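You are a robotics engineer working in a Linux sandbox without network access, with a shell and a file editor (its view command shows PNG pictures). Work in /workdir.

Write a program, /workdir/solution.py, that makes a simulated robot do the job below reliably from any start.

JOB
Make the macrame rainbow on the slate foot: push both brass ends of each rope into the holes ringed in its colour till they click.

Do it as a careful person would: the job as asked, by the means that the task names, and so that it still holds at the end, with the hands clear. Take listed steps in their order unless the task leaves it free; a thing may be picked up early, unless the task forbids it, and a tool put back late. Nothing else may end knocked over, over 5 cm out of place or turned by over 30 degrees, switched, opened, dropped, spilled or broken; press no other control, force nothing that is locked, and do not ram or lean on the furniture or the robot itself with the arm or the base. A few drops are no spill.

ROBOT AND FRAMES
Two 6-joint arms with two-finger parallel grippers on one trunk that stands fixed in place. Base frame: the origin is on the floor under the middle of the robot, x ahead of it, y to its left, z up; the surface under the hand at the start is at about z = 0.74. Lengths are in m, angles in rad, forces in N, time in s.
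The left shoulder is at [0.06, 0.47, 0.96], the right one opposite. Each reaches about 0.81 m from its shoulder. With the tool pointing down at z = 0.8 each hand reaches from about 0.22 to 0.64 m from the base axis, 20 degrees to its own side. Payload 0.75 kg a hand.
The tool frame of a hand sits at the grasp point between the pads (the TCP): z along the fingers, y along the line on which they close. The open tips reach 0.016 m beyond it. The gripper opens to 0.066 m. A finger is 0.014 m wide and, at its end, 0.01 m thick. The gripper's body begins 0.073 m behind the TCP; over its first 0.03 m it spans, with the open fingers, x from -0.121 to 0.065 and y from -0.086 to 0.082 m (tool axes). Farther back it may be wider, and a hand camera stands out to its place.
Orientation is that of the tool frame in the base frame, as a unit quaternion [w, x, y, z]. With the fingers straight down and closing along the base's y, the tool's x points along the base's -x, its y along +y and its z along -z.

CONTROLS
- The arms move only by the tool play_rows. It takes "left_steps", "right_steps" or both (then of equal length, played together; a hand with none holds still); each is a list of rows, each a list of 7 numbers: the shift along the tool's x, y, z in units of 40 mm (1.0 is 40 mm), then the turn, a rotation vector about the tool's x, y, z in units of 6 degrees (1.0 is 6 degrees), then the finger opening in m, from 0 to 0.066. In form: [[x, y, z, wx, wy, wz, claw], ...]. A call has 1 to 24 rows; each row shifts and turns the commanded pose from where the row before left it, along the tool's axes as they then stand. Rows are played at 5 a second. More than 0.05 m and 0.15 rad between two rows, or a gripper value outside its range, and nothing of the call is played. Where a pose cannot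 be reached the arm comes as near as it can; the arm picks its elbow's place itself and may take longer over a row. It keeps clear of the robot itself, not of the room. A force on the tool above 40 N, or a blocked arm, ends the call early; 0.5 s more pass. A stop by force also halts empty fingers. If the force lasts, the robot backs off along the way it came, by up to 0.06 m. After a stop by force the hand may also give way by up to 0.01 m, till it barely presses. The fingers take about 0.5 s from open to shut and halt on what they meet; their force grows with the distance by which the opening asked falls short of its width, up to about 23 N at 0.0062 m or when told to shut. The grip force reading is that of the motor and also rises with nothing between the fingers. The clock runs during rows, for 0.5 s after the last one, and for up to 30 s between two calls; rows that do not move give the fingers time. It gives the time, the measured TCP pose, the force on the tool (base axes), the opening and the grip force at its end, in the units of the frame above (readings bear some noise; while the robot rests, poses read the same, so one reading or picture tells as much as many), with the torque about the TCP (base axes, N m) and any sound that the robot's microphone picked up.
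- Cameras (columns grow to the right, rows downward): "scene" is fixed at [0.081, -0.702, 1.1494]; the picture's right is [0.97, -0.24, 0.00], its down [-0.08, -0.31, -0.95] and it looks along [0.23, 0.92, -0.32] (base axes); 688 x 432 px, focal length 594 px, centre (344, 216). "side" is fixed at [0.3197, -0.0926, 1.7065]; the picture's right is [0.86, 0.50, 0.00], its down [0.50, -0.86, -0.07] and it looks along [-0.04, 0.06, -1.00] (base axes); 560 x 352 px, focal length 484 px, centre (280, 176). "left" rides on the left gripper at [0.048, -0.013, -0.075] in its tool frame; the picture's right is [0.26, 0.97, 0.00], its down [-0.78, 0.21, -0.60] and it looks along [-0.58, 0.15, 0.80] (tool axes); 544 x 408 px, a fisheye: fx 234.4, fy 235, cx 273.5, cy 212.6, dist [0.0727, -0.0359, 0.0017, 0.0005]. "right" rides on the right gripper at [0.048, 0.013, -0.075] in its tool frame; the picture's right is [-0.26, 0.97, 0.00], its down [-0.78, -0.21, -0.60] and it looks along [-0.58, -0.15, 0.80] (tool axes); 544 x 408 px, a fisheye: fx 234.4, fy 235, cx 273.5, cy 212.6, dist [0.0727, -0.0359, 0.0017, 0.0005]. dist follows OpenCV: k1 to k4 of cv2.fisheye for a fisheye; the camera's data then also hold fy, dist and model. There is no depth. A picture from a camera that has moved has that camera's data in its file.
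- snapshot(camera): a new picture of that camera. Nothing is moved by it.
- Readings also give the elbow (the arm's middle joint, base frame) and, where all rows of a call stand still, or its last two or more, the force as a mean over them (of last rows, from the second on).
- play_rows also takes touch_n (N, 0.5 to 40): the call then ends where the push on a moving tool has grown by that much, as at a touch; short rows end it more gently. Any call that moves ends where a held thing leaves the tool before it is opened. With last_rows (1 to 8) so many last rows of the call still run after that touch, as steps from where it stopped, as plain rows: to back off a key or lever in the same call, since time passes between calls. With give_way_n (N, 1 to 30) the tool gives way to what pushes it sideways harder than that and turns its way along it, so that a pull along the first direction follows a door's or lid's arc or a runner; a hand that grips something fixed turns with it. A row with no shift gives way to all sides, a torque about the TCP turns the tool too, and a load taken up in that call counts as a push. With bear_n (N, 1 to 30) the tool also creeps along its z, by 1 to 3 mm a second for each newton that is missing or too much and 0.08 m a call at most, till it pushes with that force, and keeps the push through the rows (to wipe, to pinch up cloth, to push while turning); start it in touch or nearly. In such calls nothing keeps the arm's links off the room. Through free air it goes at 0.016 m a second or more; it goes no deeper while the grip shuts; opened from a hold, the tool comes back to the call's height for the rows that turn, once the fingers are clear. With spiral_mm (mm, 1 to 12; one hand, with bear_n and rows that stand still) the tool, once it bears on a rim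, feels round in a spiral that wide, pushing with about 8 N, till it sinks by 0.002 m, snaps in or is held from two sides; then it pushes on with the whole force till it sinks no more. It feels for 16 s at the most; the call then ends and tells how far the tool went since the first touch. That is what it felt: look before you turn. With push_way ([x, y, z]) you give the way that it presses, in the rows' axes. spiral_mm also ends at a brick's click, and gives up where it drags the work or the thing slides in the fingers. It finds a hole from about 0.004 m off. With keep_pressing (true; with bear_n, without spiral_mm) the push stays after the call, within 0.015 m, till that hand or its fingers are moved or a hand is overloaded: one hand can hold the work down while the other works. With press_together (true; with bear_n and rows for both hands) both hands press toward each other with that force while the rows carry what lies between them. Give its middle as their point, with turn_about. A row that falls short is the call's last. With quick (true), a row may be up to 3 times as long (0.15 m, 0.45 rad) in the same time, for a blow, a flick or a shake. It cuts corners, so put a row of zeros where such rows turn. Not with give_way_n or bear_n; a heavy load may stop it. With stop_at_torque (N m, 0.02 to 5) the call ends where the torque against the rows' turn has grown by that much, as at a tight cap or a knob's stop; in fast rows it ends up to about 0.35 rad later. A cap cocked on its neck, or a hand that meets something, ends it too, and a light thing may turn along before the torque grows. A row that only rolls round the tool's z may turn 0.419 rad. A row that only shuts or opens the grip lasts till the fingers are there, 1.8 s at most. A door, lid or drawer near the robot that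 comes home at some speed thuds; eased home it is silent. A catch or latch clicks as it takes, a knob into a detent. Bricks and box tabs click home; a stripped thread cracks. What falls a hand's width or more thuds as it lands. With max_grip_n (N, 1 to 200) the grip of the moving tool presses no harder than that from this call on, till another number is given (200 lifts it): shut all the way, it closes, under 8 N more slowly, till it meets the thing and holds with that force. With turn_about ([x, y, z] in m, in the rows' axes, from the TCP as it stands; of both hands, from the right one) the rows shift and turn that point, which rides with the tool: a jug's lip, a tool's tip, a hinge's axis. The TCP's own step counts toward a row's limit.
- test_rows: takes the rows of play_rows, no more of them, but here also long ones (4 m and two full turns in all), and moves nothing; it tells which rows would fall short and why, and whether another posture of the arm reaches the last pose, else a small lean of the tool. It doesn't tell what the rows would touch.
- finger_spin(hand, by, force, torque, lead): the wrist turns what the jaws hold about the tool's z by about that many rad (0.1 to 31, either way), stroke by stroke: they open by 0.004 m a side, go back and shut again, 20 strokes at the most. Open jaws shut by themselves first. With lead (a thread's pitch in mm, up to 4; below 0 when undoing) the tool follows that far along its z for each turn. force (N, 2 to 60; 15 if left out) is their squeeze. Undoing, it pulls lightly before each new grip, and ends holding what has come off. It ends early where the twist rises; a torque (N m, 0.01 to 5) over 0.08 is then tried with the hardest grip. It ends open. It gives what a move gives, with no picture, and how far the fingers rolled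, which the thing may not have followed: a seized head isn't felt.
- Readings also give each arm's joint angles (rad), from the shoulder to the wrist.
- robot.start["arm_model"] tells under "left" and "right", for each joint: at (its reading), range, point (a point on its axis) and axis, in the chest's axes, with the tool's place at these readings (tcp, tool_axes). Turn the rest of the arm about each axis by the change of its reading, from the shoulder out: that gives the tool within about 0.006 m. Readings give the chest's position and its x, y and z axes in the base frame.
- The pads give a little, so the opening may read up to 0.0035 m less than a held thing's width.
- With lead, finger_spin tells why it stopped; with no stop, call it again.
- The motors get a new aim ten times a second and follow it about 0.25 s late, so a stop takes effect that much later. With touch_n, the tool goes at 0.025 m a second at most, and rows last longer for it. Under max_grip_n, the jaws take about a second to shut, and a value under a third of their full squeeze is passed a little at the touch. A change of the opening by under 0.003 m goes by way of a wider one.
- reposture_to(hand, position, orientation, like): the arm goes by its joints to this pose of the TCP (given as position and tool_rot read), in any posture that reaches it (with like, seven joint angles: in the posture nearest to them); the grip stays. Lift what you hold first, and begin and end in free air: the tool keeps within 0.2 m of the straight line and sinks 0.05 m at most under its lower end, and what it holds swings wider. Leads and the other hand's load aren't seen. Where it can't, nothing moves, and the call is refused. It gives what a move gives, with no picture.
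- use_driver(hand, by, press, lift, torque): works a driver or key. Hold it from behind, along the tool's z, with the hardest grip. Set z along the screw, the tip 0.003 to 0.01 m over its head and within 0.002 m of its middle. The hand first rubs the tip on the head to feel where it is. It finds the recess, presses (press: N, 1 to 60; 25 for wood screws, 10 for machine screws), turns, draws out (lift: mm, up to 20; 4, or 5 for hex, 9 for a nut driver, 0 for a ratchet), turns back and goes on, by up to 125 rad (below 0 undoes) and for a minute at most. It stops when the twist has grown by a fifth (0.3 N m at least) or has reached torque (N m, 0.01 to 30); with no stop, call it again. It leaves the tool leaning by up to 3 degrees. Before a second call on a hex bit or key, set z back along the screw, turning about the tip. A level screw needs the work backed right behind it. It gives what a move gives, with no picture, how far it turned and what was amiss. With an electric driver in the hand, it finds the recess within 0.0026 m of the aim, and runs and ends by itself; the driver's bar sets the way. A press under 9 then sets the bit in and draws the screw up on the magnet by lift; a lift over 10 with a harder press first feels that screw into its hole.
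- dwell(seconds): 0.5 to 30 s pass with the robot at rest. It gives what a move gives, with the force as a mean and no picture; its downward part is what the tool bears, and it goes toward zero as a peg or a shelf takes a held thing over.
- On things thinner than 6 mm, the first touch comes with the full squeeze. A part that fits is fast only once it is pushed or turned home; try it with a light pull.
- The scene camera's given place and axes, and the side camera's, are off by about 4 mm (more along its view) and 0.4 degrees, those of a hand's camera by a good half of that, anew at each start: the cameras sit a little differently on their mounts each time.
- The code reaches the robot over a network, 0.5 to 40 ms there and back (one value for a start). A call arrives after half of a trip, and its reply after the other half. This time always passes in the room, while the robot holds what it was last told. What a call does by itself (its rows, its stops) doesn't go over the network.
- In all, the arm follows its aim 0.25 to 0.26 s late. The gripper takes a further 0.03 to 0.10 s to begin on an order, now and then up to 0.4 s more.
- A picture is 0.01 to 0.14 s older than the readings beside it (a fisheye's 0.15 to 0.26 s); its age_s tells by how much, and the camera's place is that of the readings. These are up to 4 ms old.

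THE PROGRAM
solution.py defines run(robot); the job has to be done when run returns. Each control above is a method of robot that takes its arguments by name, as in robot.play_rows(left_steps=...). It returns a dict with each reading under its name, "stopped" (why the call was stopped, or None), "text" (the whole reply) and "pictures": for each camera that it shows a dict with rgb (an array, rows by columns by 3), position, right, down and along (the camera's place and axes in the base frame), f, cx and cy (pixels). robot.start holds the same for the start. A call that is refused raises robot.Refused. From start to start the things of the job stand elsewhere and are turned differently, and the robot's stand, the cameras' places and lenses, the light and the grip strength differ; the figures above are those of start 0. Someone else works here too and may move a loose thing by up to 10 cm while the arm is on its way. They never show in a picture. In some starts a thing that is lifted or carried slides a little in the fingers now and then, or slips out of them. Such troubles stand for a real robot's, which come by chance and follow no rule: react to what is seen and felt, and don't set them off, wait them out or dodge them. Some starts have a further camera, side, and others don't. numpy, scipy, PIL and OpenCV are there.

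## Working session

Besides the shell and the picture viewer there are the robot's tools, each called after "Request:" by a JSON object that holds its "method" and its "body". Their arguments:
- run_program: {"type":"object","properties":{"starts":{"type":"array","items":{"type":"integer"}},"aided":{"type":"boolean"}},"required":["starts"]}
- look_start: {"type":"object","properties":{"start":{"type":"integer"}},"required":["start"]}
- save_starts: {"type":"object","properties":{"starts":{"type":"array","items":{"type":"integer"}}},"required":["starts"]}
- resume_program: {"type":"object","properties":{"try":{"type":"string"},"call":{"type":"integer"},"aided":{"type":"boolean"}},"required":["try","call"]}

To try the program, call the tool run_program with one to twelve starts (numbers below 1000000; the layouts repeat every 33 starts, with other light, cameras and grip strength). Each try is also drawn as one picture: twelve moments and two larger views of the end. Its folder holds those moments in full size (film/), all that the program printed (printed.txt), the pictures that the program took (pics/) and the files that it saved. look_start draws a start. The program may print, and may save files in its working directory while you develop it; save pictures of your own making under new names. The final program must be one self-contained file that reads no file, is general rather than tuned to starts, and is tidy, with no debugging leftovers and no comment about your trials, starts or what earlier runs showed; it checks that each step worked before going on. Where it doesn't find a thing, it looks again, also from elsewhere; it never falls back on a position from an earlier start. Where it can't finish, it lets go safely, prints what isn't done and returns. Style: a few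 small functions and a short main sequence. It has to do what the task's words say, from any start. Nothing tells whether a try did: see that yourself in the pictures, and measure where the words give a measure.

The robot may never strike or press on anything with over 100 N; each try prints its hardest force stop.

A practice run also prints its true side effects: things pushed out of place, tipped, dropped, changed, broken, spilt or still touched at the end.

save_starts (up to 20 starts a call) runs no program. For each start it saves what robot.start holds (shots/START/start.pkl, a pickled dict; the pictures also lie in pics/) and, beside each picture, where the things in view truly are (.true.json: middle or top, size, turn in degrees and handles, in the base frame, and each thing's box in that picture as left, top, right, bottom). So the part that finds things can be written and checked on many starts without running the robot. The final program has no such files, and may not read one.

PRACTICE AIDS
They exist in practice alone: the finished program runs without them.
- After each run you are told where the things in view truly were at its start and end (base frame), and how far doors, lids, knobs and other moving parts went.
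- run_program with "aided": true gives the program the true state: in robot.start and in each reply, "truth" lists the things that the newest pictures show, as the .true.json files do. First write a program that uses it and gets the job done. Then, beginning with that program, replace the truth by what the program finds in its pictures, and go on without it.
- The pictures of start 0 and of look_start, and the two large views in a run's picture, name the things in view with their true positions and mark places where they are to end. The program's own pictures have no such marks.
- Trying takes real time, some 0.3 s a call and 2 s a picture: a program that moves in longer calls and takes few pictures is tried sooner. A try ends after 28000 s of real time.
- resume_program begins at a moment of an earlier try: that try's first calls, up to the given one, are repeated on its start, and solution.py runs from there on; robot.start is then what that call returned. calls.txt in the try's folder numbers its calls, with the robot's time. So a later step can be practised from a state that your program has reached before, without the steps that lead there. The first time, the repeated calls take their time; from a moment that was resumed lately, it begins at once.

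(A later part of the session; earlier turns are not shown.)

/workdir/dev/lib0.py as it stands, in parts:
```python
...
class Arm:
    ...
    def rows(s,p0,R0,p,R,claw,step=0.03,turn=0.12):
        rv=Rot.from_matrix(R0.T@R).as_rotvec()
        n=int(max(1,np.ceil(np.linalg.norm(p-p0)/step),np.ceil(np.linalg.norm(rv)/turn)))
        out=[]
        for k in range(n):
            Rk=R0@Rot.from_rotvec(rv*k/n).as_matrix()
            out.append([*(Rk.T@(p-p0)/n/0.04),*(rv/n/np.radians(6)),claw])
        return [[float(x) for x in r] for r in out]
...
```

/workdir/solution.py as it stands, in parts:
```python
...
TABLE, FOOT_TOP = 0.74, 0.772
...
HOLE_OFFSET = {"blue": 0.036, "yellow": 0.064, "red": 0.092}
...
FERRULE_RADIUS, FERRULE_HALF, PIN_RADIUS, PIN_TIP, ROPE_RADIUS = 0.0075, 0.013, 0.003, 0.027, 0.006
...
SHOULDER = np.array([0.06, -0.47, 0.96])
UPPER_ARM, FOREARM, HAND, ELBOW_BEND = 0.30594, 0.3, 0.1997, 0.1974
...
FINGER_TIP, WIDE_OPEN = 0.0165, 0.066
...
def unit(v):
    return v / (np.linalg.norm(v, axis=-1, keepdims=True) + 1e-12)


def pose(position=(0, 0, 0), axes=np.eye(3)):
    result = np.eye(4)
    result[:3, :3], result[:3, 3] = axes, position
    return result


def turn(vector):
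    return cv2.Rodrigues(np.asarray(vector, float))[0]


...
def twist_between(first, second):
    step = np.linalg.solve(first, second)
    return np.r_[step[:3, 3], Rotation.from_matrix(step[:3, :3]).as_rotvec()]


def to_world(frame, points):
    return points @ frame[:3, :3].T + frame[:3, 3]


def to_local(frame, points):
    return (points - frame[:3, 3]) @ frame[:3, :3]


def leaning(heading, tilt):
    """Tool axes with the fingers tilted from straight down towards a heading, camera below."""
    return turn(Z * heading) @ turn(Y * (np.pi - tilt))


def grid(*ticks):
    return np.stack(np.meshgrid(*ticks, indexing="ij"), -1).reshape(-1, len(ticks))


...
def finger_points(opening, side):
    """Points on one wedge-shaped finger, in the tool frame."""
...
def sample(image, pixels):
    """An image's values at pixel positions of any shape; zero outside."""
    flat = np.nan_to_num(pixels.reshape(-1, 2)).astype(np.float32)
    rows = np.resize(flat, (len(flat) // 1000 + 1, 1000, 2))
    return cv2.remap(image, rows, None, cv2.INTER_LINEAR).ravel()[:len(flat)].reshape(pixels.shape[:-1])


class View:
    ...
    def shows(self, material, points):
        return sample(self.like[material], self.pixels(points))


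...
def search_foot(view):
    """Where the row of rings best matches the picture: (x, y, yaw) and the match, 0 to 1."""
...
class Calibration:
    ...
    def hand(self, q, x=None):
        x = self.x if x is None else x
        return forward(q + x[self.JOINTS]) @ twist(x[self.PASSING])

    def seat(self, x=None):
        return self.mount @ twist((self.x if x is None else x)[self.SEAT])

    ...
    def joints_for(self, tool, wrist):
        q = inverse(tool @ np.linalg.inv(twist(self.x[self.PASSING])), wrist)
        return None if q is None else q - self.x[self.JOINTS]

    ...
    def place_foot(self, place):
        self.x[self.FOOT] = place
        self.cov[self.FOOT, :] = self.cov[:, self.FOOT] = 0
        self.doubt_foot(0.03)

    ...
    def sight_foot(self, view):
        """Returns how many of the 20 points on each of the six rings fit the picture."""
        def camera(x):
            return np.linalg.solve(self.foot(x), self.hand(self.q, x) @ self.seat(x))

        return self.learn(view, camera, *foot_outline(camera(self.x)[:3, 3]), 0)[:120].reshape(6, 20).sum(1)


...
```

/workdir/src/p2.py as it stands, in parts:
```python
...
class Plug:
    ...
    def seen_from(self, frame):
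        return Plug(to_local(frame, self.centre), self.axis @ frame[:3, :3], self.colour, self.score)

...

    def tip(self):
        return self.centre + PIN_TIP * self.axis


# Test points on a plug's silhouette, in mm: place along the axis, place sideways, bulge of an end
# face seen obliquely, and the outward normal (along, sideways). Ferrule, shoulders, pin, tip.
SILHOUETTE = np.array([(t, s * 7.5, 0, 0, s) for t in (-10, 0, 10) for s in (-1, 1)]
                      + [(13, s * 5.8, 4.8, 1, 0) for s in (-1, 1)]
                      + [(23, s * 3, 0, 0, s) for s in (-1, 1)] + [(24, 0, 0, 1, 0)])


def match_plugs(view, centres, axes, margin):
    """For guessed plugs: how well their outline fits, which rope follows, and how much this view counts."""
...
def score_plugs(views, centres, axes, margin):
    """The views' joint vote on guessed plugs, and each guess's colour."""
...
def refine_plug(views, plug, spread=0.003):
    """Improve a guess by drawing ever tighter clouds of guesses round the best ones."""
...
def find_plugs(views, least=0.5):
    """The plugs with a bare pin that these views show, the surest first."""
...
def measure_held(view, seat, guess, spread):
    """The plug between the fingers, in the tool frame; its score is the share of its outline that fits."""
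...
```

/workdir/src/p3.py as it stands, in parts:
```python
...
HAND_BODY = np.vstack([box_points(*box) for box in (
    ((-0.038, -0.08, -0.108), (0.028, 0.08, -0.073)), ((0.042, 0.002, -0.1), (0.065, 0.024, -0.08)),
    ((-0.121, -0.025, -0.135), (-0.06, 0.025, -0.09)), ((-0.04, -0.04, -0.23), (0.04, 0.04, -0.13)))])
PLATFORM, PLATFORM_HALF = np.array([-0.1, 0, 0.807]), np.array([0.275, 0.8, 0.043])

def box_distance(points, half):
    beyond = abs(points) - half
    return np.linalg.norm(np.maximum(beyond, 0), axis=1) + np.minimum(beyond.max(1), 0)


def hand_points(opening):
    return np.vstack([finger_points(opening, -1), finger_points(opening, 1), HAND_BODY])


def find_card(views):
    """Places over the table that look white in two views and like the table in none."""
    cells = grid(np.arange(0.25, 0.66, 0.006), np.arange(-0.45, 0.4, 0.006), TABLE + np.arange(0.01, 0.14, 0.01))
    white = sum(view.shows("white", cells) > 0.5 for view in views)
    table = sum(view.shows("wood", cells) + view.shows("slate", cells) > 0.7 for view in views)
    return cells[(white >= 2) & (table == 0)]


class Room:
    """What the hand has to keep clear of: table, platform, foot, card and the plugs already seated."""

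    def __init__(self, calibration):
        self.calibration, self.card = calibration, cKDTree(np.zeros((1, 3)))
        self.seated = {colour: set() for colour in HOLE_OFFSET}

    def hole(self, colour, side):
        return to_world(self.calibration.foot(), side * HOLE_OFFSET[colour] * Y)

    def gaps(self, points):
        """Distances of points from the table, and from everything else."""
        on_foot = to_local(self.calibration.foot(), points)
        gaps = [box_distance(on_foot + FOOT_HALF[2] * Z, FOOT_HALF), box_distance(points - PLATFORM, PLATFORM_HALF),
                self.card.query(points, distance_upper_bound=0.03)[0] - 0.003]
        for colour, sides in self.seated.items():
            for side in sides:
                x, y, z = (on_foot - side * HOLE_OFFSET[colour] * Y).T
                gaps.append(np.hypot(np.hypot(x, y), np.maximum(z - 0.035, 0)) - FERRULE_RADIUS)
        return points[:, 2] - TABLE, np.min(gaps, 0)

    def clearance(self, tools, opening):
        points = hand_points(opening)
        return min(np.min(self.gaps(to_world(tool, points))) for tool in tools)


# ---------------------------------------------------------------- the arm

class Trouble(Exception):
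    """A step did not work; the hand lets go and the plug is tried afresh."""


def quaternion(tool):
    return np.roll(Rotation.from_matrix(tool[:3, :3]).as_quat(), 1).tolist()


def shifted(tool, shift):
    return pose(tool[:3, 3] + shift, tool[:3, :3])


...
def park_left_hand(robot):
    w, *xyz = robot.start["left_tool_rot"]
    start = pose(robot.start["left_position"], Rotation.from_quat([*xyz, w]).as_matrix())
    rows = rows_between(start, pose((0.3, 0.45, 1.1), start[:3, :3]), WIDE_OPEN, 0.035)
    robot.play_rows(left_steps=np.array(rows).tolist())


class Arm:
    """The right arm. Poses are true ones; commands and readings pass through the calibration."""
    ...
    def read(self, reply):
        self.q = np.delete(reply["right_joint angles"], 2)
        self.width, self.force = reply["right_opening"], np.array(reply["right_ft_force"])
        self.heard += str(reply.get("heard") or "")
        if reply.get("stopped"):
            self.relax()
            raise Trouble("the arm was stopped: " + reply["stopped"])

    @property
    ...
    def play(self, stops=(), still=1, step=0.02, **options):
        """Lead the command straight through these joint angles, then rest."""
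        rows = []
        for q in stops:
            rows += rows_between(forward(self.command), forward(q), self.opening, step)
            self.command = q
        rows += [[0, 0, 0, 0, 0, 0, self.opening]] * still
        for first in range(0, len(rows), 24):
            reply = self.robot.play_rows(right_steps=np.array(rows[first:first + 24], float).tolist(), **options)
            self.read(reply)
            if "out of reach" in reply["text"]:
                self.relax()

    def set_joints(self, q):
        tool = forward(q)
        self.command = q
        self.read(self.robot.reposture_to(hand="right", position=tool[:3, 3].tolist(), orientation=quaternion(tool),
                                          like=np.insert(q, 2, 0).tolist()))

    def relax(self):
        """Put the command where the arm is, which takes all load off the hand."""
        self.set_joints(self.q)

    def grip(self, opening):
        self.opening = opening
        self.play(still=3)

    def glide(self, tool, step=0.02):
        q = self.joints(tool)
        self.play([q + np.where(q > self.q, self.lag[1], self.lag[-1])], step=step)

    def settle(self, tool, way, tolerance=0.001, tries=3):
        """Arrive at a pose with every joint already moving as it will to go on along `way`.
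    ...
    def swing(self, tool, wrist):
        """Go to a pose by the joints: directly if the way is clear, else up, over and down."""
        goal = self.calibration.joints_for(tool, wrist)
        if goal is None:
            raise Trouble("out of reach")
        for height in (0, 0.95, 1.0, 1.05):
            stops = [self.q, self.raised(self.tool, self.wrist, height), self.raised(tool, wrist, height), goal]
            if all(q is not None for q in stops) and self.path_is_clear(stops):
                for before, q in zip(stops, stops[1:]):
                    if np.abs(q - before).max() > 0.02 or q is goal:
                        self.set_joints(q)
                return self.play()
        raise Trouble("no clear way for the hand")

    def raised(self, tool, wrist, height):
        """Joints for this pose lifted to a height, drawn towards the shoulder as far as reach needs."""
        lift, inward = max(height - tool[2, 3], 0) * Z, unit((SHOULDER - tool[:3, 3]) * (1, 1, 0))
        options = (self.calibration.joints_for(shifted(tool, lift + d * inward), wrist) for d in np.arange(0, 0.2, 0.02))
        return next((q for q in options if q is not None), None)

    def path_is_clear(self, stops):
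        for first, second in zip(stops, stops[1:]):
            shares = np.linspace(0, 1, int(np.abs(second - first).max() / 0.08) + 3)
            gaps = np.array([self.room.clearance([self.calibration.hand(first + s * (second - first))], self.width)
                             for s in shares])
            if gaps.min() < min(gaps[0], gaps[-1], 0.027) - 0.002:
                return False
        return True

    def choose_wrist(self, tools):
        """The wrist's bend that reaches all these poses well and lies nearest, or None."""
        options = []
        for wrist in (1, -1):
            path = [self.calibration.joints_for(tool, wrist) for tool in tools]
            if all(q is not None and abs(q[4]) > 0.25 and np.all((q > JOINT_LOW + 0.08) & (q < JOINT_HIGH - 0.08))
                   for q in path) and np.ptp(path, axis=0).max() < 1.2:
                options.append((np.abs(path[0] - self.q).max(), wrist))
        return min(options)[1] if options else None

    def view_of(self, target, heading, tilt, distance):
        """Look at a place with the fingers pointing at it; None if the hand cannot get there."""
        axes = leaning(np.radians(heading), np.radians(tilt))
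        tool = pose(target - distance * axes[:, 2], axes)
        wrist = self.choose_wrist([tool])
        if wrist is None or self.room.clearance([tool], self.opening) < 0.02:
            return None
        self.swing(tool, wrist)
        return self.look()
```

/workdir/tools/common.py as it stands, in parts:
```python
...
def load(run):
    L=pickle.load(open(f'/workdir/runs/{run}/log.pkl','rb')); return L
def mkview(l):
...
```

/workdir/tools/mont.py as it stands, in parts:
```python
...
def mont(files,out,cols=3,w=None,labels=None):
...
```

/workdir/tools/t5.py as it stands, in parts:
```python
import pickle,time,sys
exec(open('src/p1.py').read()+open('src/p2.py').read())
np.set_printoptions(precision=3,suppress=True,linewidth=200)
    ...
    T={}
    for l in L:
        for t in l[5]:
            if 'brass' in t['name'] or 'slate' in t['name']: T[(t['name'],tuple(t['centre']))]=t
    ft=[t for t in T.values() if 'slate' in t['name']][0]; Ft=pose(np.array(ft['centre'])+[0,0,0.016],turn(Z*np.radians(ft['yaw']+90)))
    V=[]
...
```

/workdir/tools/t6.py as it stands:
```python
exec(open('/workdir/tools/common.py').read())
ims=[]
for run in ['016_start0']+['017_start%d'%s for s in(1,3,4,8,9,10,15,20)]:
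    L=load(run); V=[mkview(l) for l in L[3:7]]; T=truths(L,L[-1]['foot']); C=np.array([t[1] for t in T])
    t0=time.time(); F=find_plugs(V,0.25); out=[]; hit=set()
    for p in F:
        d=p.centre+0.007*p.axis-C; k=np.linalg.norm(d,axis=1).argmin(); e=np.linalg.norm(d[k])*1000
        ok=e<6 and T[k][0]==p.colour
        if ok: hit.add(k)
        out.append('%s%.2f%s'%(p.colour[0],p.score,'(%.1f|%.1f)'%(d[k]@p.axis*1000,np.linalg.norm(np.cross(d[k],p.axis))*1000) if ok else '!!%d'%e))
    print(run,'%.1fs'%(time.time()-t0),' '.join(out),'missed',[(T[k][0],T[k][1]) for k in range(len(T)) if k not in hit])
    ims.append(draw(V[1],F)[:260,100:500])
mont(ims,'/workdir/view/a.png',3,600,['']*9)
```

View /workdir/start0/pics/000_scene.png

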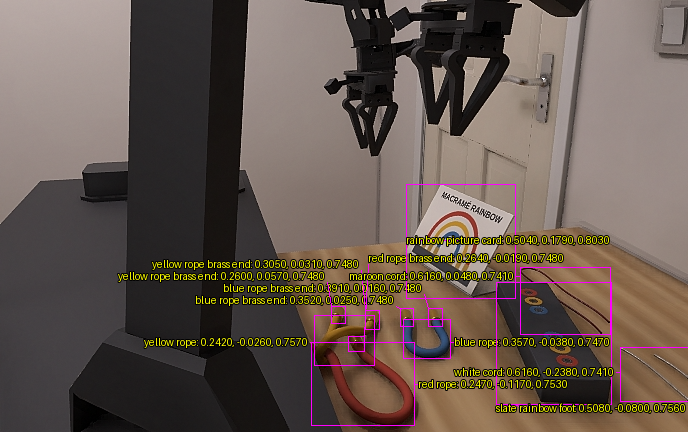

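```bash
cd /workdir; cat shots/2/pics/000_side.true.json 2>/dev/null | head -c 2500; ls shots/2/pics; cat dev/e5.py | head -80; cat tools/mont.py; python tools/t6.py
```

```text
{"time_s": 0.0, "things": [{"name": "blue rope", "centre": [0.397, -0.155, 0.747], "corners": [[0.376, -0.183, 0.746], [0.414, -0.186, 0.746], [0.42, -0.114, 0.748], [0.38, -0.112, 0.748]], "top_z": 0.748, "box": [175, 176, 217, 206]}, {"name": "blue rope brass end", "centre": [0.382, -0.094, 0.748], "size": [0.015, 0.015, 0.04], "yaw": -115.0, "tilt": 90, "foot_top_z": [0.74, 0.755], "box": [217, 180, 237, 189]}, {"name": "blue rope brass end", "centre": [0.421, -0.096, 0.748], "size": [0.015, 0.015, 0.04], "yaw": 177.0, "tilt": 90, "foot_top_z": [0.74, 0.756], "box": [214, 199, 235, 208]}, {"name": "yellow rope", "centre": [0.346, -0.049, 0.747], "corners": [[0.319, -0.095, 0.746], [0.359, -0.101, 0.746], [0.375, 0.012, 0.748], [0.335, 0.018, 0.748]], "top_z": 0.748, "box": [219, 150, 282, 185]}, {"name": "yellow rope brass end", "centre": [0.338, 0.036, 0.748], "size": [0.015, 0.015, 0.04], "yaw": -24.0, "tilt": 90, "foot_top_z": [0.74, 0.755], "box": [281, 160, 301, 170]}, {"name": "yellow rope brass end", "centre": [0.377, 0.03, 0.748], "size": [0.015, 0.015, 0.04], "yaw": 175.0, "tilt": 90, "foot_top_z": [0.74, 0.755], "box": [278, 179, 298, 188]}, {"name": "red rope", "centre": [0.267, -0.077, 0.747], "corners": [[0.233, -0.138, 0.746], [0.283, -0.145, 0.746], [0.299, 0.007, 0.748], [0.26, 0.01, 0.748]], "top_z": 0.748, "box": [199, 109, 279, 150]}, {"name": "red rope brass end", "centre": [0.262, 0.028, 0.748], "size": [0.015, 0.015, 0.04], "yaw": -3.0, "tilt": 90, "foot_top_z": [0.74, 0.755], "box": [278, 125, 298, 134]}, {"name": "red rope brass end", "centre": [0.301, 0.025, 0.748], "size":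 [0.015, 0.015, 0.04], "yaw": 174.0, "tilt": 90, "foot_top_z": [0.74, 0.755], "box": [276, 143, 296, 152]}, {"name": "rainbow picture card", "centre": [0.425, 0.189, 0.803], "size": [0.2, 0.098, 0.126], "yaw": -95.0, "tilt": 0, "foot_top_z": [0.74, 0.866], "box": [314, 181, 435, 239]}, {"name": "slate rainbow foot", "centre": [0.512, -0.08, 0.756], "size": [0.26, 0.075, 0.032], "yaw": -96.0, "tilt": 0, "foot_top_z": [0.74, 0.772], "box": [159, 221, 299, 278]}, {"name": "maroon cord", "centre": [0.616, 0.048, 0.741], "corners": [[0.607, 0.149, 0.741], [0.6, -0.075, 0.741], [0.631, -0.05, 0.741], [0.627, 0.149, 0.741]], "top_z": 0.741, "box": [231, 295, 350, 311]}]}000_left.json
000_left.png
000_left.true.json
000_right.json
000_right.png
000_right.true.json
000_scene.json
000_scene.png
000_scene.true.json
000_side.json
000_side.png
000_side.true.json
def run(robot):
    A=Arm(robot,'right'); L=Arm(robot,'left')
    L.go([0.30,0.42,1.08],lean(0,0))
    def test(pts,R):
        rows=[]; cp,cR=A.cp,A.cR
        for p in pts:
            p=np.array(p); rows.append([float(x) for x in (*(cR.T@(p-cp)/0.04),*(Rot.from_matrix(cR.T@R).as_rotvec()/np.radians(6)),0.03)]); cp,cR=p,R
        r=robot.test_rows(right_steps=rows); return r
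    A.go([0.32,-0.15,0.95],lean(0,0))
    R=lean(180,28,True)
    for z in (0.76,0.78,0.80,0.82,0.84,0.87,0.9):
        r=test([[0.3,-0.2,z]]+[[0.3-0.01*k,-0.2,z] for k in range(1,22)],R); print(z,r['text'][:260])
    print(r.keys())
    for y in (-0.4,-0.3,-0.1,0.0):
        r=test([[0.3,y,0.8]]+[[0.3-0.01*k,y,0.8] for k in range(1,22)],R); print('y',y,r['text'][:200])
    r=test([[0.3,-0.1,0.76]]+[[0.3-0.01*k,-0.1,0.76] for k in range(1,22)],lean(0,0)); print('vert',r['text'][:200])
    r=test([[0.3,-0.1,0.76]]+[[0.3-0.01*k,-0.1,0.76] for k in range(1,22)],lean(90,28,True)); print('B',r['text'][:200])
    A.go([0.36,-0.2,0.86],lean(180,45,True),turn=0.1); A.shot(); save()
import sys,cv2,numpy as np
def mont(files,out,cols=3,w=None,labels=None):
    ims=[cv2.imread(f) if isinstance(f,str) else f for f in files]
    if w: ims=[cv2.resize(i,(w,int(i.shape[0]*w/i.shape[1])),interpolation=cv2.INTER_AREA if w<i.shape[1] else cv2.INTER_CUBIC) for i in ims]
    H=max(i.shape[0] for i in ims);W=max(i.shape[1] for i in ims)
    rows=(len(ims)+cols-1)//cols
    o=np.zeros((rows*H,cols*W,3),np.uint8)
    for k,i in enumerate(ims):
        i=i.copy()
        l=labels[k] if labels else (files[k][-32:] if isinstance(files[k],str) else str(k))
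        cv2.putText(i,l,(3,14),0,0.45,(0,255,0),1)
        o[k//cols*H:k//cols*H+i.shape[0],k%cols*W:k%cols*W+i.shape[1]]=i
    cv2.imwrite(out,o)
if __name__=='__main__':
    mont(sys.argv[4:],sys.argv[1],int(sys.argv[2]),int(sys.argv[3]) or None)
016_start0 5.2s b0.78(1.6|0.6) y0.76(1.6|1.0) b0.75(1.7|0.5) r0.65!!28 r0.63!!64 y0.58!!45 r0.58!!49 y0.58!!15 y0.49!!15 y0.48!!27 r0.44(1.1|1.9) y0.38!!62 y0.38!!42 missed [('yellow', array([0.247, 0.059, 0.748])), ('red', array([ 0.186, -0.013,  0.748]))]
017_start1 4.7s y0.91(-2.0|1.3) y0.83!!14 b0.81(-0.4|2.3) y0.79!!32 r0.73(-1.3|1.1) r0.66!!53 r0.48(-0.8|2.0) y0.38!!35 missed [('blue', array([ 0.36 , -0.039,  0.748])), ('yellow', array([ 0.386, -0.134,  0.75 ]))]
017_start3 4.1s y0.85(1.9|1.0) y0.79(1.0|1.6) b0.76(0.4|2.5) r0.74(-2.3|1.5) b0.71(-0.2|3.0) r0.68!!38 y0.52!!104 y0.49!!17 r0.33!!123 missed [('red', array([ 0.338, -0.269,  0.749]))]
017_start4 3.8s r0.69(-2.8|2.0) b0.69(0.5|1.7) b0.67(-0.4|1.1) y0.62!!32 r0.62!!50 y0.57!!76 b0.53!!50 b0.53!!4 b0.50!!43 r0.44!!8 y0.43!!32 missed [('yellow', array([ 0.299, -0.004,  0.748])), ('yellow', array([ 0.342, -0.002,  0.748])), ('red', array([0.204, 0.029, 0.748]))]
017_start8 4.1s r0.91(-0.5|0.6) y0.89(-0.2|0.9) y0.85(0.9|0.9) b0.76(-1.3|5.5) r0.67(-0.1|2.1) y0.66!!19 y0.66!!14 y0.65!!74 b0.58!!37 y0.53!!36 y0.47!!5 missed [('blue', array([ 0.377, -0.028,  0.748]))]
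017_start9 4.0s r0.86(-0.1|1.1) r0.84(0.7|1.2) y0.83(0.8|0.8) y0.82(1.1|1.0) b0.78(1.5|1.6) r0.74!!40 r0.74!!41 y0.69!!21 y0.62!!13 y0.51!!28 missed [('blue', array([ 0.425, -0.003,  0.748]))]
017_start10 4.0s y0.87(-0.6|0.9) r0.80(-2.3|0.7) y0.80(-1.1|1.2) r0.74!!47 y0.65!!30 y0.63!!32 y0.60!!15 r0.52!!39 r0.39(0.9|1.6) missed [('blue', array([0.344, 0.081, 0.748])), ('blue', array([0.38 , 0.063, 0.748]))]
017_start15 4.0s y0.78(-0.1|1.6) y0.76(-0.5|0.8) b0.67(1.0|0.8) y0.67!!13 y0.62!!97 y0.62!!111 y0.58!!98 r0.56!!108 r0.47(0.2|2.6) y0.46!!32 b0.42!!82 missed [('blue', array([0.368, 0.005, 0.748])), ('red', array([0.222, 0.045, 0.749]))]
017_start20 3.3s y0.81(0.3|1.1) b0.76(-1.1|0.7) r0.73(-2.2|0.8) b0.69(0.0|2.3) r0.59!!54 y0.51!!32 r0.42!!124 r0.42!!115 r0.36!!126 missed [('yellow', array([ 0.439, -0.055,  0.748])), ('red', array([ 0.32 , -0.011,  0.748]))]
```

```bash
cd /workdir; cat > tools/t7.py <<'E'
exec(open('/workdir/tools/common.py').read())
ims=[]
for run in ['016_start0','017_start4','017_start10']:
    L=load(run)
    for l in L[3:7]: ims.append(l['cam']['rgb'][...,::-1].copy())
mont(ims,'/workdir/view/a.png',4,480,['']*12)
E
python tools/t7.py
```

```text
(no output)
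```

View /workdir/view/a.png

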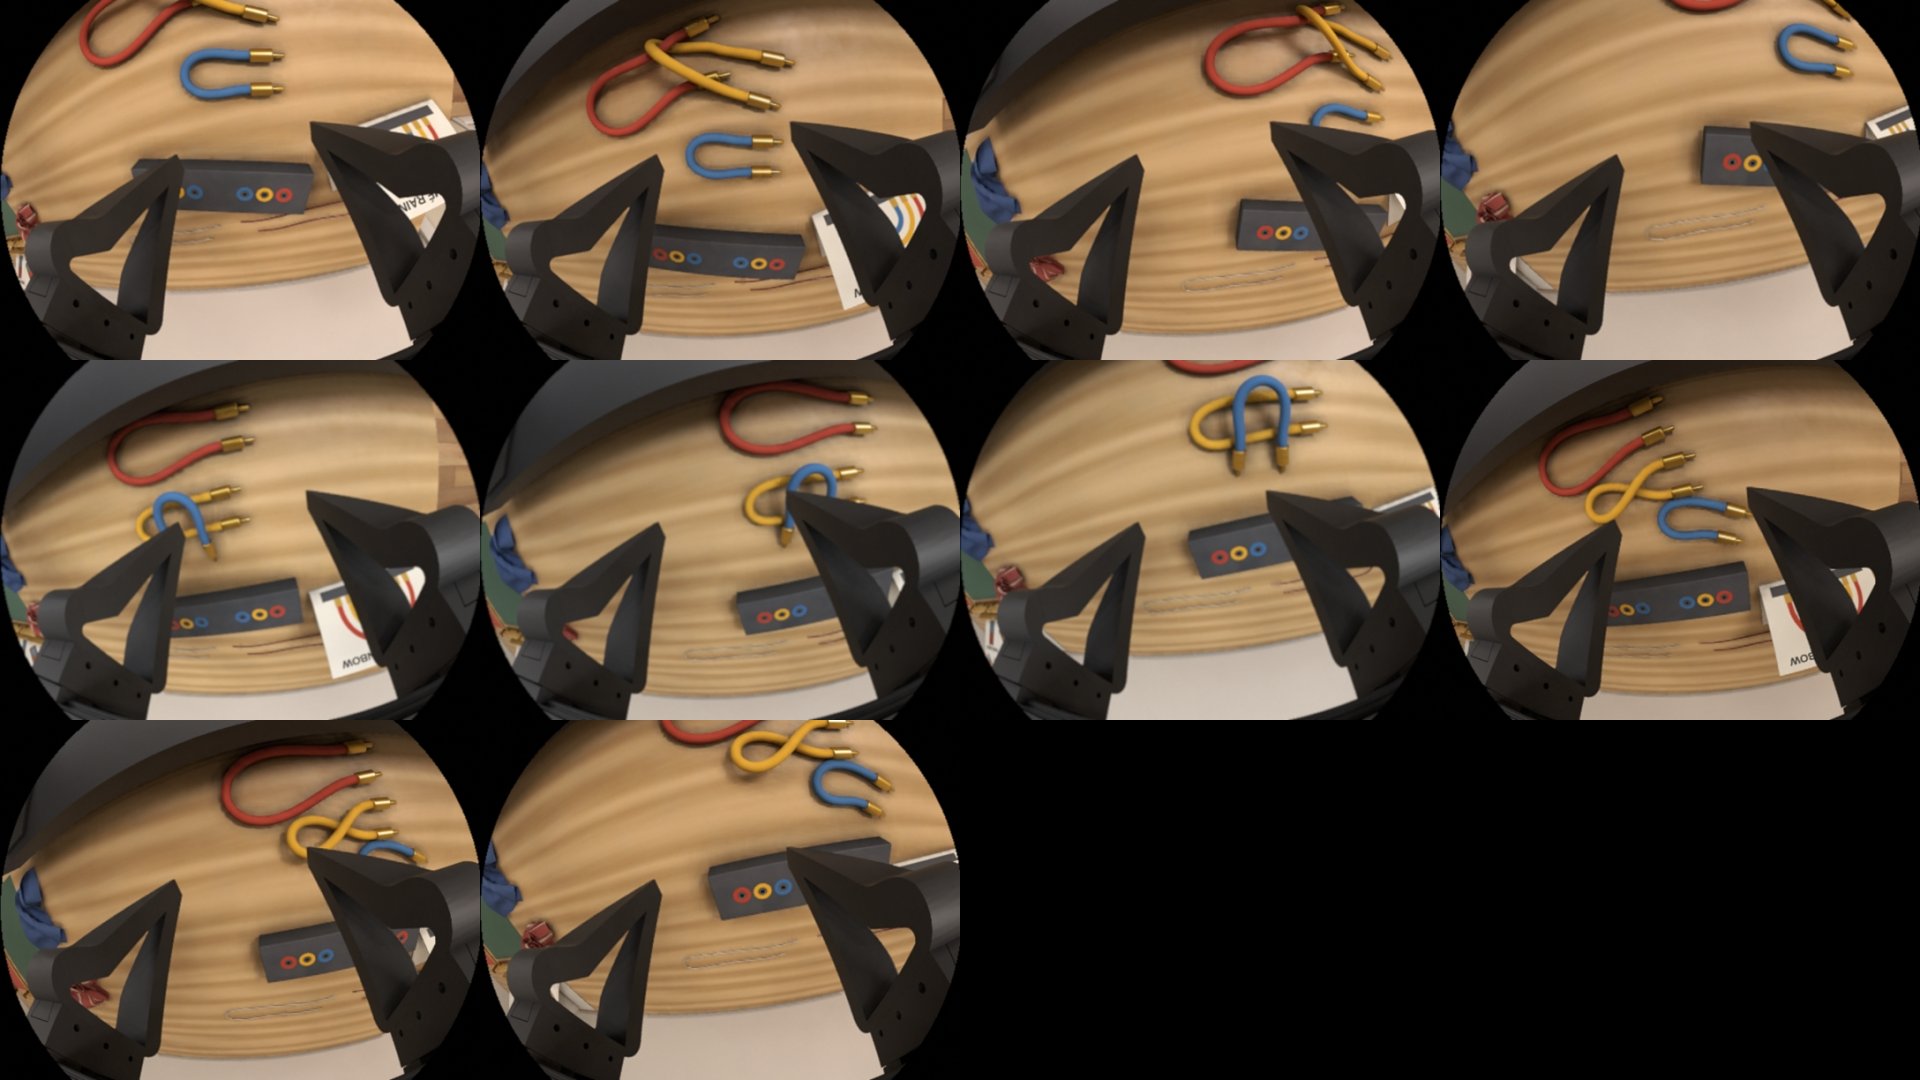

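```bash
cd /workdir; python - <<'E'
import re
s=open('src/p2.py').read()
s=s.replace('''    def tip(self):
        return self.centre + PIN_TIP * self.axis
''','''    def tip(self):
        return self.centre + PIN_TIP * self.axis

    def frame(self, sideways):
        x = unit(np.cross(sideways, self.axis))
        return pose(self.centre, np.column_stack([x, np.cross(self.axis, x), self.axis]))

    def distance(self, points, behind=FERRULE_HALF):
        """How far points lie from the plug's centre line."""
        along = np.clip((points - self.centre) @ self.axis, -behind, PIN_TIP)
        return np.linalg.norm(points - self.centre - along[:, None] * self.axis, axis=1)
''')
open('src/p2.py','w').write(s)
s=open('src/p3.py').read()
s=s.replace('''class Room:''','''def find_ropes(views):
    """Places over the table that look like rope or brass in two views and like something else in none."""
    cells = grid(np.arange(0.14, 0.66, 0.004), np.arange(-0.5, 0.22, 0.004), TABLE + np.arange(0.006, 0.17, 0.005))
    votes = np.zeros(len(cells))
    for view in views:
        coloured = sum(view.like[colour] for colour in HOLE_OFFSET)
        pixels = view.pixels(cells)
        keep = sample(view.like["anything"] - coloured, pixels) < 0.6
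        cells, votes = cells[keep], (votes + (sample(coloured, pixels) > 0.4))[keep]
    return cells[votes >= 2]


class Room:''')
s=s.replace('''        points = hand_points(opening)
        return min(np.min(self.gaps(to_world(tool, points))) for tool in tools)
''','''        points = hand_points(opening)
        return min(np.min(self.gaps(to_world(tool, points))) for tool in tools)

    def leeway(self, tool, opening):
        """Like clearance, but also from the space that the arches take up."""
        points = to_world(tool, hand_points(opening))
        arches = box_distance(to_local(self.calibration.foot(), points), np.array([0.02, 0.1, 0.14]))
        return min(np.min(self.gaps(points)), arches.min() if any(self.seated.values()) else 1)
''')
s=s.replace('''self.room.clearance([self.calibration.hand(first + s * (second - first))], self.width)
                             for s in shares])''','''self.room.leeway(self.calibration.hand(first + s * (second - first)), self.width)
                             for s in shares])''')
s=s.replace('''        if reply.get("stopped"):
            self.relax()
            raise Trouble("the arm was stopped: " + reply["stopped"])
''','''        return reply
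''')
s=s.replace('''            reply = self.robot.play_rows(right_steps=np.array(rows[first:first + 24], float).tolist(), **options)
            self.read(reply)
            if "out of reach" in reply["text"]:
                self.relax()
''','''            reply = self.robot.play_rows(right_steps=np.array(rows[first:first + 24], float).tolist(), **options)
            if self.read(reply)["stopped"] or "out of reach" in reply["text"]:
                self.relax()
                raise Trouble("the arm fell short: " + (reply["stopped"] or "out of reach"))
''')
s=s.replace('''        self.read(self.robot.reposture_to(hand="right", position=tool[:3, 3].tolist(), orientation=quaternion(tool),
                                          like=np.insert(q, 2, 0).tolist()))
''','''        return self.read(self.robot.reposture_to(hand="right", position=tool[:3, 3].tolist(),
                                                 orientation=quaternion(tool), like=np.insert(q, 2, 0).tolist()))

    def follow(self, path):
        for q in path:
            stopped = self.set_joints(q)["stopped"]
            if stopped:
                self.relax()
                raise Trouble("the arm was stopped: " + stopped)
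        self.play()
''')
s=s.replace('''                for before, q in zip(stops, stops[1:]):
                    if np.abs(q - before).max() > 0.02 or q is goal:
                        self.set_joints(q)
                return self.play()
''','''                return self.follow([q for q, after in zip(stops[1:], stops[2:])
                                    if min(np.abs(q - after).max(), np.abs(q - self.q).max()) > 0.02] + [goal])
''')
i=s.index('    def view_of(')
s=s[:i]+'''    def view_of(self, target, heading, tilt, distance):
        """Look at a place, holding it clear of the fingers in the picture; None if the hand cannot get there."""
        axes = leaning(np.radians(heading), np.radians(tilt))
        tool = pose(target - axes @ (self.calibration.mount[:3, 3] + distance * SIGHT_LINE), axes)
        wrist = self.choose_wrist([tool])
        if wrist is None or self.room.leeway(tool, self.opening) < 0.02:
            return None
        self.swing(tool, wrist)
        return self.look()
'''
s=s.replace('''PLATFORM, PLATFORM_HALF =''','''SIGHT_LINE = unit(np.array([-0.12, -0.12, 1]))
PLATFORM, PLATFORM_HALF =''')
open('src/p3.py','w').write(s)
E
cat > src/p4.py <<'E'


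# ---------------------------------------------------------------- planning

RELEASE_OPENING = 0.02


def ideal_hold(angle):
    """A plug in the tool frame, gripped behind the ferrule's middle, its pin at an angle to the fingers."""
    axis = np.array([np.sin(angle), 0, np.cos(angle)])
    return Plug(np.array([0.002, 0, 0.01]) + 0.0025 * axis, axis)


def holding(plug, sideways, held):
    """The tool pose that puts the held plug in another's place, the fingers closing along `sideways`."""
    return plug.frame(sideways) @ np.linalg.inv(held.frame(Y))


def over_hole(hole, heading, held, height):
    return holding(Plug(hole + (height + PIN_TIP) * Z, -Z), turn(Z * heading) @ Y, held)


def best_heading(arm, hole, held):
    """From which direction the hand best puts the held plug in a hole, and what speaks against it."""
    options = []
    for off_square in np.radians(np.arange(-40, 41, 4)):
        heading = arm.calibration.x[-1] + off_square
        tools = [over_hole(hole, heading, held, height) for height in (-0.014, 0.02)]
        if arm.choose_wrist(tools):
            gap = arm.room.clearance(tools, RELEASE_OPENING)
            stretch = np.linalg.norm(to_world(tools[0], -HAND * Z) - SHOULDER)
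            if gap > 0.001:
                options.append((abs(off_square) + 200 * max(0.006 - gap, 0) + 30 * max(stretch - 0.575, 0), heading))
    return min(options, default=(np.inf, None))


def grasps(arm, plug, ropes):
    """Ways to grip a plug as (cost, tool pose, opening), the best first."""
    others = cKDTree(np.vstack([ropes[plug.distance(ropes, 0.03) > 0.0115], np.zeros(3)]))
    across = plug.frame(unit(np.cross(plug.axis, (0.1, 0.2, 1))))[:3, :3]
    options = []
    for angle, roll, opening in grid(np.radians([46, 54, 62]), np.radians(np.arange(0, 360, 5)), [0.023, 0.03]):
        tool = holding(plug, across @ (np.cos(roll), np.sin(roll), 0), ideal_hold(angle))
        if tool[2, 2] > -0.15:
            continue
        fingers = np.vstack([finger_points(opening, side) for side in (-1, 1)])
        shallow = max(TABLE + 0.0005 - to_world(tool, fingers)[:, 2].min(), 0) / -tool[2, 2]
        tool = tool @ pose(-shallow * Z)
        way_in = [tool @ pose(-back * Z) for back in (0, 0.015, 0.035, 0.06)]
        if shallow > 0.0045 or not arm.choose_wrist(way_in):
            continue
        tips, body = (np.vstack([to_world(t, points) for t in way_in]) for points in (fingers, HAND_BODY))
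        gap = min(arm.room.gaps(tips)[1].min(), np.min(arm.room.gaps(body)) - 0.006)
        if gap > 0.001:
            crowding = [np.maximum(0.006 - others.query(points, distance_upper_bound=0.01)[0], 0) for points in (tips, body)]
            cost = (200 * shallow + 150 * max(0.008 - gap, 0) + 150 * crowding[0].max() + 3 * crowding[0].sum()
                    + 60 * crowding[1].max() + (np.radians(62) - angle) + 40 * (0.03 - opening))
            options.append((cost, tool, opening))
    return sorted(options, key=lambda option: option[0])


def leash_path(arm, q, held, goal):
    """Joint angles that take a plug whose rope is already fast to a tool pose by the short way, or None."""
    start = arm.calibration.hand(q)
    first, last = (to_world(tool, held.centre) for tool in (start, goal))
    rotation = twist_between(start, goal)[3:]
    shares = np.linspace(0, 1, int(np.linalg.norm(rotation) / 0.3) + 3)
    for rise in (0.008, 0.025, 0.05):
        path = [q]
        for share in shares:
            axes = start[:3, :3] @ turn(share * rotation)
            centre = first + share * (last - first)
            centre[2] = max(first[2], last[2]) + rise
            options = [arm.calibration.joints_for(pose(centre - axes @ held.centre, axes), wrist) for wrist in (1, -1)]
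            options = [option for option in options if option is not None and np.abs(option - path[-1]).max() < 1]
            if not options:
                break
            path.append(min(options, key=lambda option: np.abs(option - path[-1]).max()))
        else:
            if arm.room.clearance([arm.calibration.hand(q) for q in path[1:]], 0.015) > 0.004:
                return path[1:]
    return None


def plan_grasp(arm, plugs, ropes):
    """The best plug, grasp and hole as (plug, tool pose, opening, wrist, side of the foot), or None."""
    options = [(cost + 3 * (1 - plug.score), plug, tool, opening)
               for plug in plugs for cost, tool, opening in grasps(arm, plug, ropes)[:25]]
    for _, plug, tool, opening in sorted(options, key=lambda option: option[0]):
        held, taken = plug.seen_from(tool), arm.room.seated[plug.colour]
        side = -min(taken) if taken else first_side(plug, tool, ropes)
        hole = arm.room.hole(plug.colour, side)
        heading = best_heading(arm, hole, held)[1]
        if heading is None:
            continue
        for wrist in (arm.wrist, -arm.wrist):
            if arm.choose_wrist([tool, tool @ pose(-0.06 * Z)], [wrist]) and (not taken or leash_path(
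                    arm, arm.calibration.joints_for(tool, wrist), held, over_hole(hole, heading, held, 0.012))):
                return plug, tool, opening, wrist, side
    return None


def first_side(plug, tool, ropes):
    """The hole for a rope's first end, so that its other end hangs towards the middle of the foot."""
    others = [p for p in plug.mates]
    return -1 if others and to_local(tool, others[0].centre)[1] > 0 else 1


# ---------------------------------------------------------------- the steps

def survey_foot(arm):
    """Find the foot and the card beside it."""
    views = []
    for x, y, heading, tilt in ((0.48, -0.08, 0, 15), (0.48, -0.2, 10, 25), (0.5, 0.05, 30, 30), (0.4, -0.1, 0, 0)):
        view = arm.view_of(np.array([x, y, TABLE]), heading, tilt, 0.33)
        place, match = search_foot(view) if view else (None, 0)
        if match > 0.2:
            arm.calibration.place_foot(place)
            if np.sum(arm.calibration.sight_foot(view) > 10) >= 4:
                break
    else:
        raise Trouble("the foot was not found")
    foot = arm.calibration.foot()
    views = [view, arm.view_of(to_world(foot, 0.14 * Y), 35, 35, 0.3), arm.view_of(to_world(foot, 0.1 * Y - 0.1 * X), 10, 0, 0.3)]
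    views = [view for view in views if view]
    arm.room.card = cKDTree(np.vstack([find_card(views), np.zeros(3)]))


def survey_rope(arm, colour):
    """Views of a rope from several sides."""
    foot = arm.calibration.foot()
    if arm.room.seated[colour]:
        target = to_world(foot, np.array([-0.04, 0, 0]))
        sights = ((0, 0, 0.3), (40, 40, 0.24), (-15, 40, 0.24), (10, 60, 0.22))
    else:
        view = arm.view_of(np.array([0.32, -0.08, TABLE]), 0, -5, 0.36)
        cells = grid(np.arange(0.15, 0.62, 0.004), np.arange(-0.5, 0.2, 0.004), [TABLE + 0.008])
        target = np.median(cells[view.shows(colour, cells) > 0.5], 0)
        sights = ((0, -18, 0.24), (90, -20, 0.24), (60, 20, 0.24))
    views = [arm.view_of(target, *sight) for sight in sights]
    return [view for view in views if view]


def pick_up(arm, colour):
    """Find a loose end of a rope and grip it. Returns the plug in the tool frame and its side of the foot."""
    views = survey_rope(arm, colour)
    plugs = [plug for plug in find_plugs(views) if plug.colour == colour]
    for plug in plugs:
        plug.mates = [other for other in plugs if other is not plug]
    ropes = find_ropes(views)
    plan = plan_grasp(arm, plugs, ropes)
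    if plan is None:
        raise Trouble("no end of the rope can be gripped")
    plug, tool, opening, wrist, side = plan
    held = plug.seen_from(tool)
    arm.swing(tool @ pose(-0.06 * Z), wrist)
    close = arm.look()
    plug = refine_plug(views + [close], plug, 0.002)
    if score_plugs([close], plug.centre[None], plug.axis[None], 1.5)[0] < 0.35:
        raise Trouble("the plug is not where it was seen")
    tool = holding(plug, tool[:3, 1], held)
    tool[2, 3] += max(TABLE + 0.0005 - to_world(tool, hand_points(opening))[:, 2].min(), 0)
    arm.opening = opening
    arm.settle(tool @ pose(-0.025 * Z), tool[:3, 2])
    arm.glide(tool, 0.006)
    arm.grip(0)
    if not 0.0125 < arm.width < 0.0165:
        raise Trouble("the fingers did not close on the ferrule")
    return plug.seen_from(arm.tool), side


def check_hold(arm, held, spread):
    """Look, and measure the plug between the fingers anew."""
    view = arm.look()
    if arm.width < 0.0125:
        raise Trouble("the plug slipped out of the fingers")
    return measure_held(view, arm.calibration.seat(), Plug(held.centre * (1, 0, 1), held.axis * (1, 0, 1), held.colour), spread)


def carry(arm, held, side):
    """Bring the held plug upright over its hole. Returns it as measured there, and the hand's heading."""
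    hole = arm.room.hole(held.colour, side)
    heading = best_heading(arm, hole, held)[1]
    if heading is None:
        raise Trouble("the hole is out of reach")
    goal = over_hole(hole, heading, held, 0.012)
    if arm.room.seated[held.colour]:
        path = leash_path(arm, arm.q, held, goal)
        if path is None:
            raise Trouble("no way to the hole")
        arm.follow(path)
    else:
        front = shifted(goal, -0.09 * arm.calibration.foot()[:3, 0])
        arm.glide(shifted(arm.tool, 0.04 * Z), 0.01)
        held = check_hold(arm, held, 0.003)
        arm.follow([arm.raised(arm.tool, arm.wrist, 1.0)])
        arm.swing(shifted(front, 0.18 * Z), arm.choose_wrist([goal, front, shifted(front, 0.18 * Z)]))
        held = check_hold(arm, held, 0.003)
        arm.glide(shifted(front, 0.03 * Z))
        arm.look()
        arm.glide(over_hole(arm.room.hole(held.colour, side), heading, held, 0.012), 0.012)
    return check_hold(arm, held, 0.003), heading


def push_home(arm, held, side, heading):
    """Lower the pin into its hole and press until it clicks."""
    forward_way = turn(Z * heading) @ X
    for probe in (0, 0.002, -0.002, 0.004, -0.004):
        for _ in range(4):
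            goal = over_hole(arm.room.hole(held.colour, side) + probe * forward_way, heading, held, 0.003)
            miss = to_world(arm.tool, held.tip()) - to_world(goal, held.tip())
            if np.linalg.norm(miss * (1, 1, 0.4)) < 0.0006:
                break
            arm.settle(goal, -Z, 0.0006)
            held = check_hold(arm, held, 0.001)
        arm.glide(shifted(goal, -0.008 * Z), 0.003)
        sunk = check_hold(arm, held, 0.001)
        if to_world(arm.tool, sunk.tip())[2] < FOOT_TOP - 0.0025:
            arm.heard = ""
            arm.play(still=12, bear_n=14, give_way_n=1, push_way=(-arm.tool[2, :3]).tolist())
            arm.relax()
            if "snap" in arm.heard:
                return
        arm.glide(shifted(goal, 0.004 * Z), 0.004)
        held = check_hold(arm, held, 0.002)
    raise Trouble("the pin did not go home")


def let_go(arm):
    arm.grip(max(RELEASE_OPENING, arm.width + 0.004))
    arm.glide(arm.tool @ pose(-0.035 * Z), 0.008)
    arm.glide(shifted(arm.tool @ pose(-0.04 * Z), 0.02 * Z))
    arm.grip(WIDE_OPEN)


def run(robot):
    park_left_hand(robot)
    arm = Arm(robot)
    arm.look()
    survey_foot(arm)
    for colour in ORDER:
        for _ in range(2):
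            held, side = pick_up(arm, colour)
            held, heading = carry(arm, held, side)
            push_home(arm, held, side, heading)
            arm.room.seated[colour].add(side)
            let_go(arm)
E
python - <<'E'
s=open('/workdir/src/p3.py').read()
s=s.replace('def choose_wrist(self, tools):','def choose_wrist(self, tools, wrists=(1, -1)):').replace('''        for wrist in (1, -1):
            path = [self''','''        for wrist in wrists:
            path = [self''')
open('/workdir/src/p3.py','w').write(s)
E
cat > dev/dbg.py <<'E'


# ======== debugging (never in the final program)
import pickle,time,traceback,sys
np.set_printoptions(precision=4,suppress=True,linewidth=200)
LOG=[]; G={}
ORDER=("red","yellow","blue")
class Spy:
    def __init__(s,robot): s.r=robot; s.start=robot.start; s.Refused=robot.Refused; s.t=0; s.n=0; s.truth=robot.start.get('truth')
    def __getattr__(s,k):
        f=getattr(s.r,k)
        def g(**kw):
            r=f(**kw); s.n+=1; s.t=r.get('time_s',s.t)
            if k=='snapshot': s.truth=r.get('truth')
            ex={a:b for a,b in r.items() if b and not a.startswith(('left','right_','chest','right j','text','head','time','truth','pict'))}
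            if ex: print('   [%d %.1f %s]'%(s.n,s.t,k),str(ex)[:200])
            return r
        return g
def say(*a): r=G['robot']; print('[%d %.0fs v%d]'%(r.n,r.t,len(LOG)-1),*a)
_look=Arm.look
def look(s):
    G['arm']=s
    v=_look(s); c=s.calibration
    v.truth=s.robot.truth; v.index=len(LOG)
    cam=dict(v.picture); cam['rgb']=cv2.imencode('.png',cam['rgb'])[1]
    LOG.append(dict(cam=cam,pose=v.pose,seat=c.seat(),op=s.width,foot=c.foot(),truth=s.robot.truth,q=s.q,tool=s.tool,rings=v.rings,call=s.robot.n,t=s.robot.t,seated={k:set(x) for k,x in s.room.seated.items()},fn=[f.name for f in traceback.extract_stack()[-4:-1]]))
    for t in v.truth or []:
        if 'slate' in t['name']: G['foot']=t
    return v
Arm.look=look
def true_plugs(views):
    ft=G['foot']; M=G['arm'].calibration.foot()@np.linalg.inv(pose(np.array(ft['centre'])+[0,0,0.016],turn(Z*np.radians((ft['yaw']+180)%180-90))))
    T={}
    for v in views:
        for t in v.truth or []:
            if 'brass' in t['name']:
                c=to_world(M,np.array(t['centre']))
                if all(np.linalg.norm(c-o[1])>0.006 for o in T.values()): T[len(T)]=(t['name'].split()[0],c,t['tilt'])
    return list(T.values())
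def aided_find(views,*a,**k):
    out=[]; n=np.arange(1500); rise=1-2*(n+0.5)/1500; an=n*np.pi*(3-5**.5); W=np.c_[np.sqrt(1-rise**2)*np.cos(an),np.sqrt(1-rise**2)*np.sin(an),rise]
    room=G['arm'].room
    for col,c,tilt in true_plugs(views):
        if any(np.linalg.norm(room.hole(col,s)+0.006*Z-c)<0.008 for s in room.seated[col]): continue
        w=W[abs(abs(W[:,2])-abs(np.cos(np.radians(tilt))))<0.12]
        sc=score_plugs(views,c-0.007*w,w,3)[0]; a=w[sc.argmax()]
        p=refine_plug(views,Plug(c-0.007*a,a),0.002); e=p.centre+0.007*p.axis-c
        say('  true',col,c,tilt,'found',p.colour,'%.2f'%p.score,p.axis,'err',e*1000)
        p.colour=col; out.append(p)
    LOG[-1]['survey']=[v.index for v in views]
    return out
if AIDED: find_plugs=aided_find
def trace(name,after):
    f=globals()[name]
    def g(*a,**k):
        t=time.time(); r=f(*a,**k); m=after(r,*a)
        if m is not None: say(name,m,'(%.1fs)'%(time.time()-t))
        return r
    globals()[name]=g
def onfoot(p): return to_local(G['arm'].calibration.foot(),p)
def _hold(r,arm,held,spread):
    LOG[-1].update(held=(r.centre,r.axis),guess=(held.centre,held.axis))
    tip=onfoot(to_world(arm.tool,r.tip()))
    return 'c %s ang %.1f yaw %.1f fit %.2f tip %s rings %s F %s w %.4f'%((r.centre*1000).round(1),np.degrees(np.arctan2(r.axis[0],r.axis[2])),np.degrees(r.axis[1]),r.score,(tip*1000).round(1),LOG[-1]['rings'],arm.force.round(0),arm.width)
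trace('check_hold',_hold)
trace('plan_grasp',lambda r,*a:'none' if r is None else '%s at %s (foot %s) ax %s z %s op %.3f wrist %d side %d held %s'%(r[0].colour,r[0].centre.round(3),onfoot(r[0].centre).round(3),r[0].axis.round(2),r[1][:3,2].round(2),r[2],r[3],r[4],(r[0].seen_from(r[1]).centre*1000).round(1)))
trace('pick_up',lambda r,arm,c:'held %s w %.4f'%((r[0].centre*1000).round(1),arm.width))
trace('survey_foot',lambda r,arm:'foot %s card %d'%(arm.calibration.x[18:],arm.room.card.n))
trace('carry',lambda r,arm,*a:'heading %.0f'%np.degrees(r[1]-arm.calibration.x[-1]))
trace('push_home',lambda r,*a:'OK')
_run=run
def run(robot):
    G['robot']=Spy(robot)
    try: _run(G['robot'])
    except Exception: traceback.print_exc(file=sys.stdout)
    finally: pickle.dump(LOG,open('log.pkl','wb'))
E
cat > mk.sh <<'E'
#!/bin/bash
# usage: mk.sh True|False [extra python line]
cd /workdir; (cat src/p?.py; echo; echo "AIDED=$1"; cat dev/dbg.py; echo "$2") > solution.py; python -m py_compile solution.py && echo built
E
chmod +x mk.sh; ./mk.sh True
python - <<'E'
s=open('/workdir/tools/common.py').read()
s=s.replace("'rb')); return L","'rb'))\n    for l in L:\n        if l['cam']['rgb'].ndim<3: l['cam']['rgb']=cv2.imdecode(l['cam']['rgb'],1)\n    return L")
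open('/workdir/tools/common.py','w').write(s)
E
```

```text
built
```

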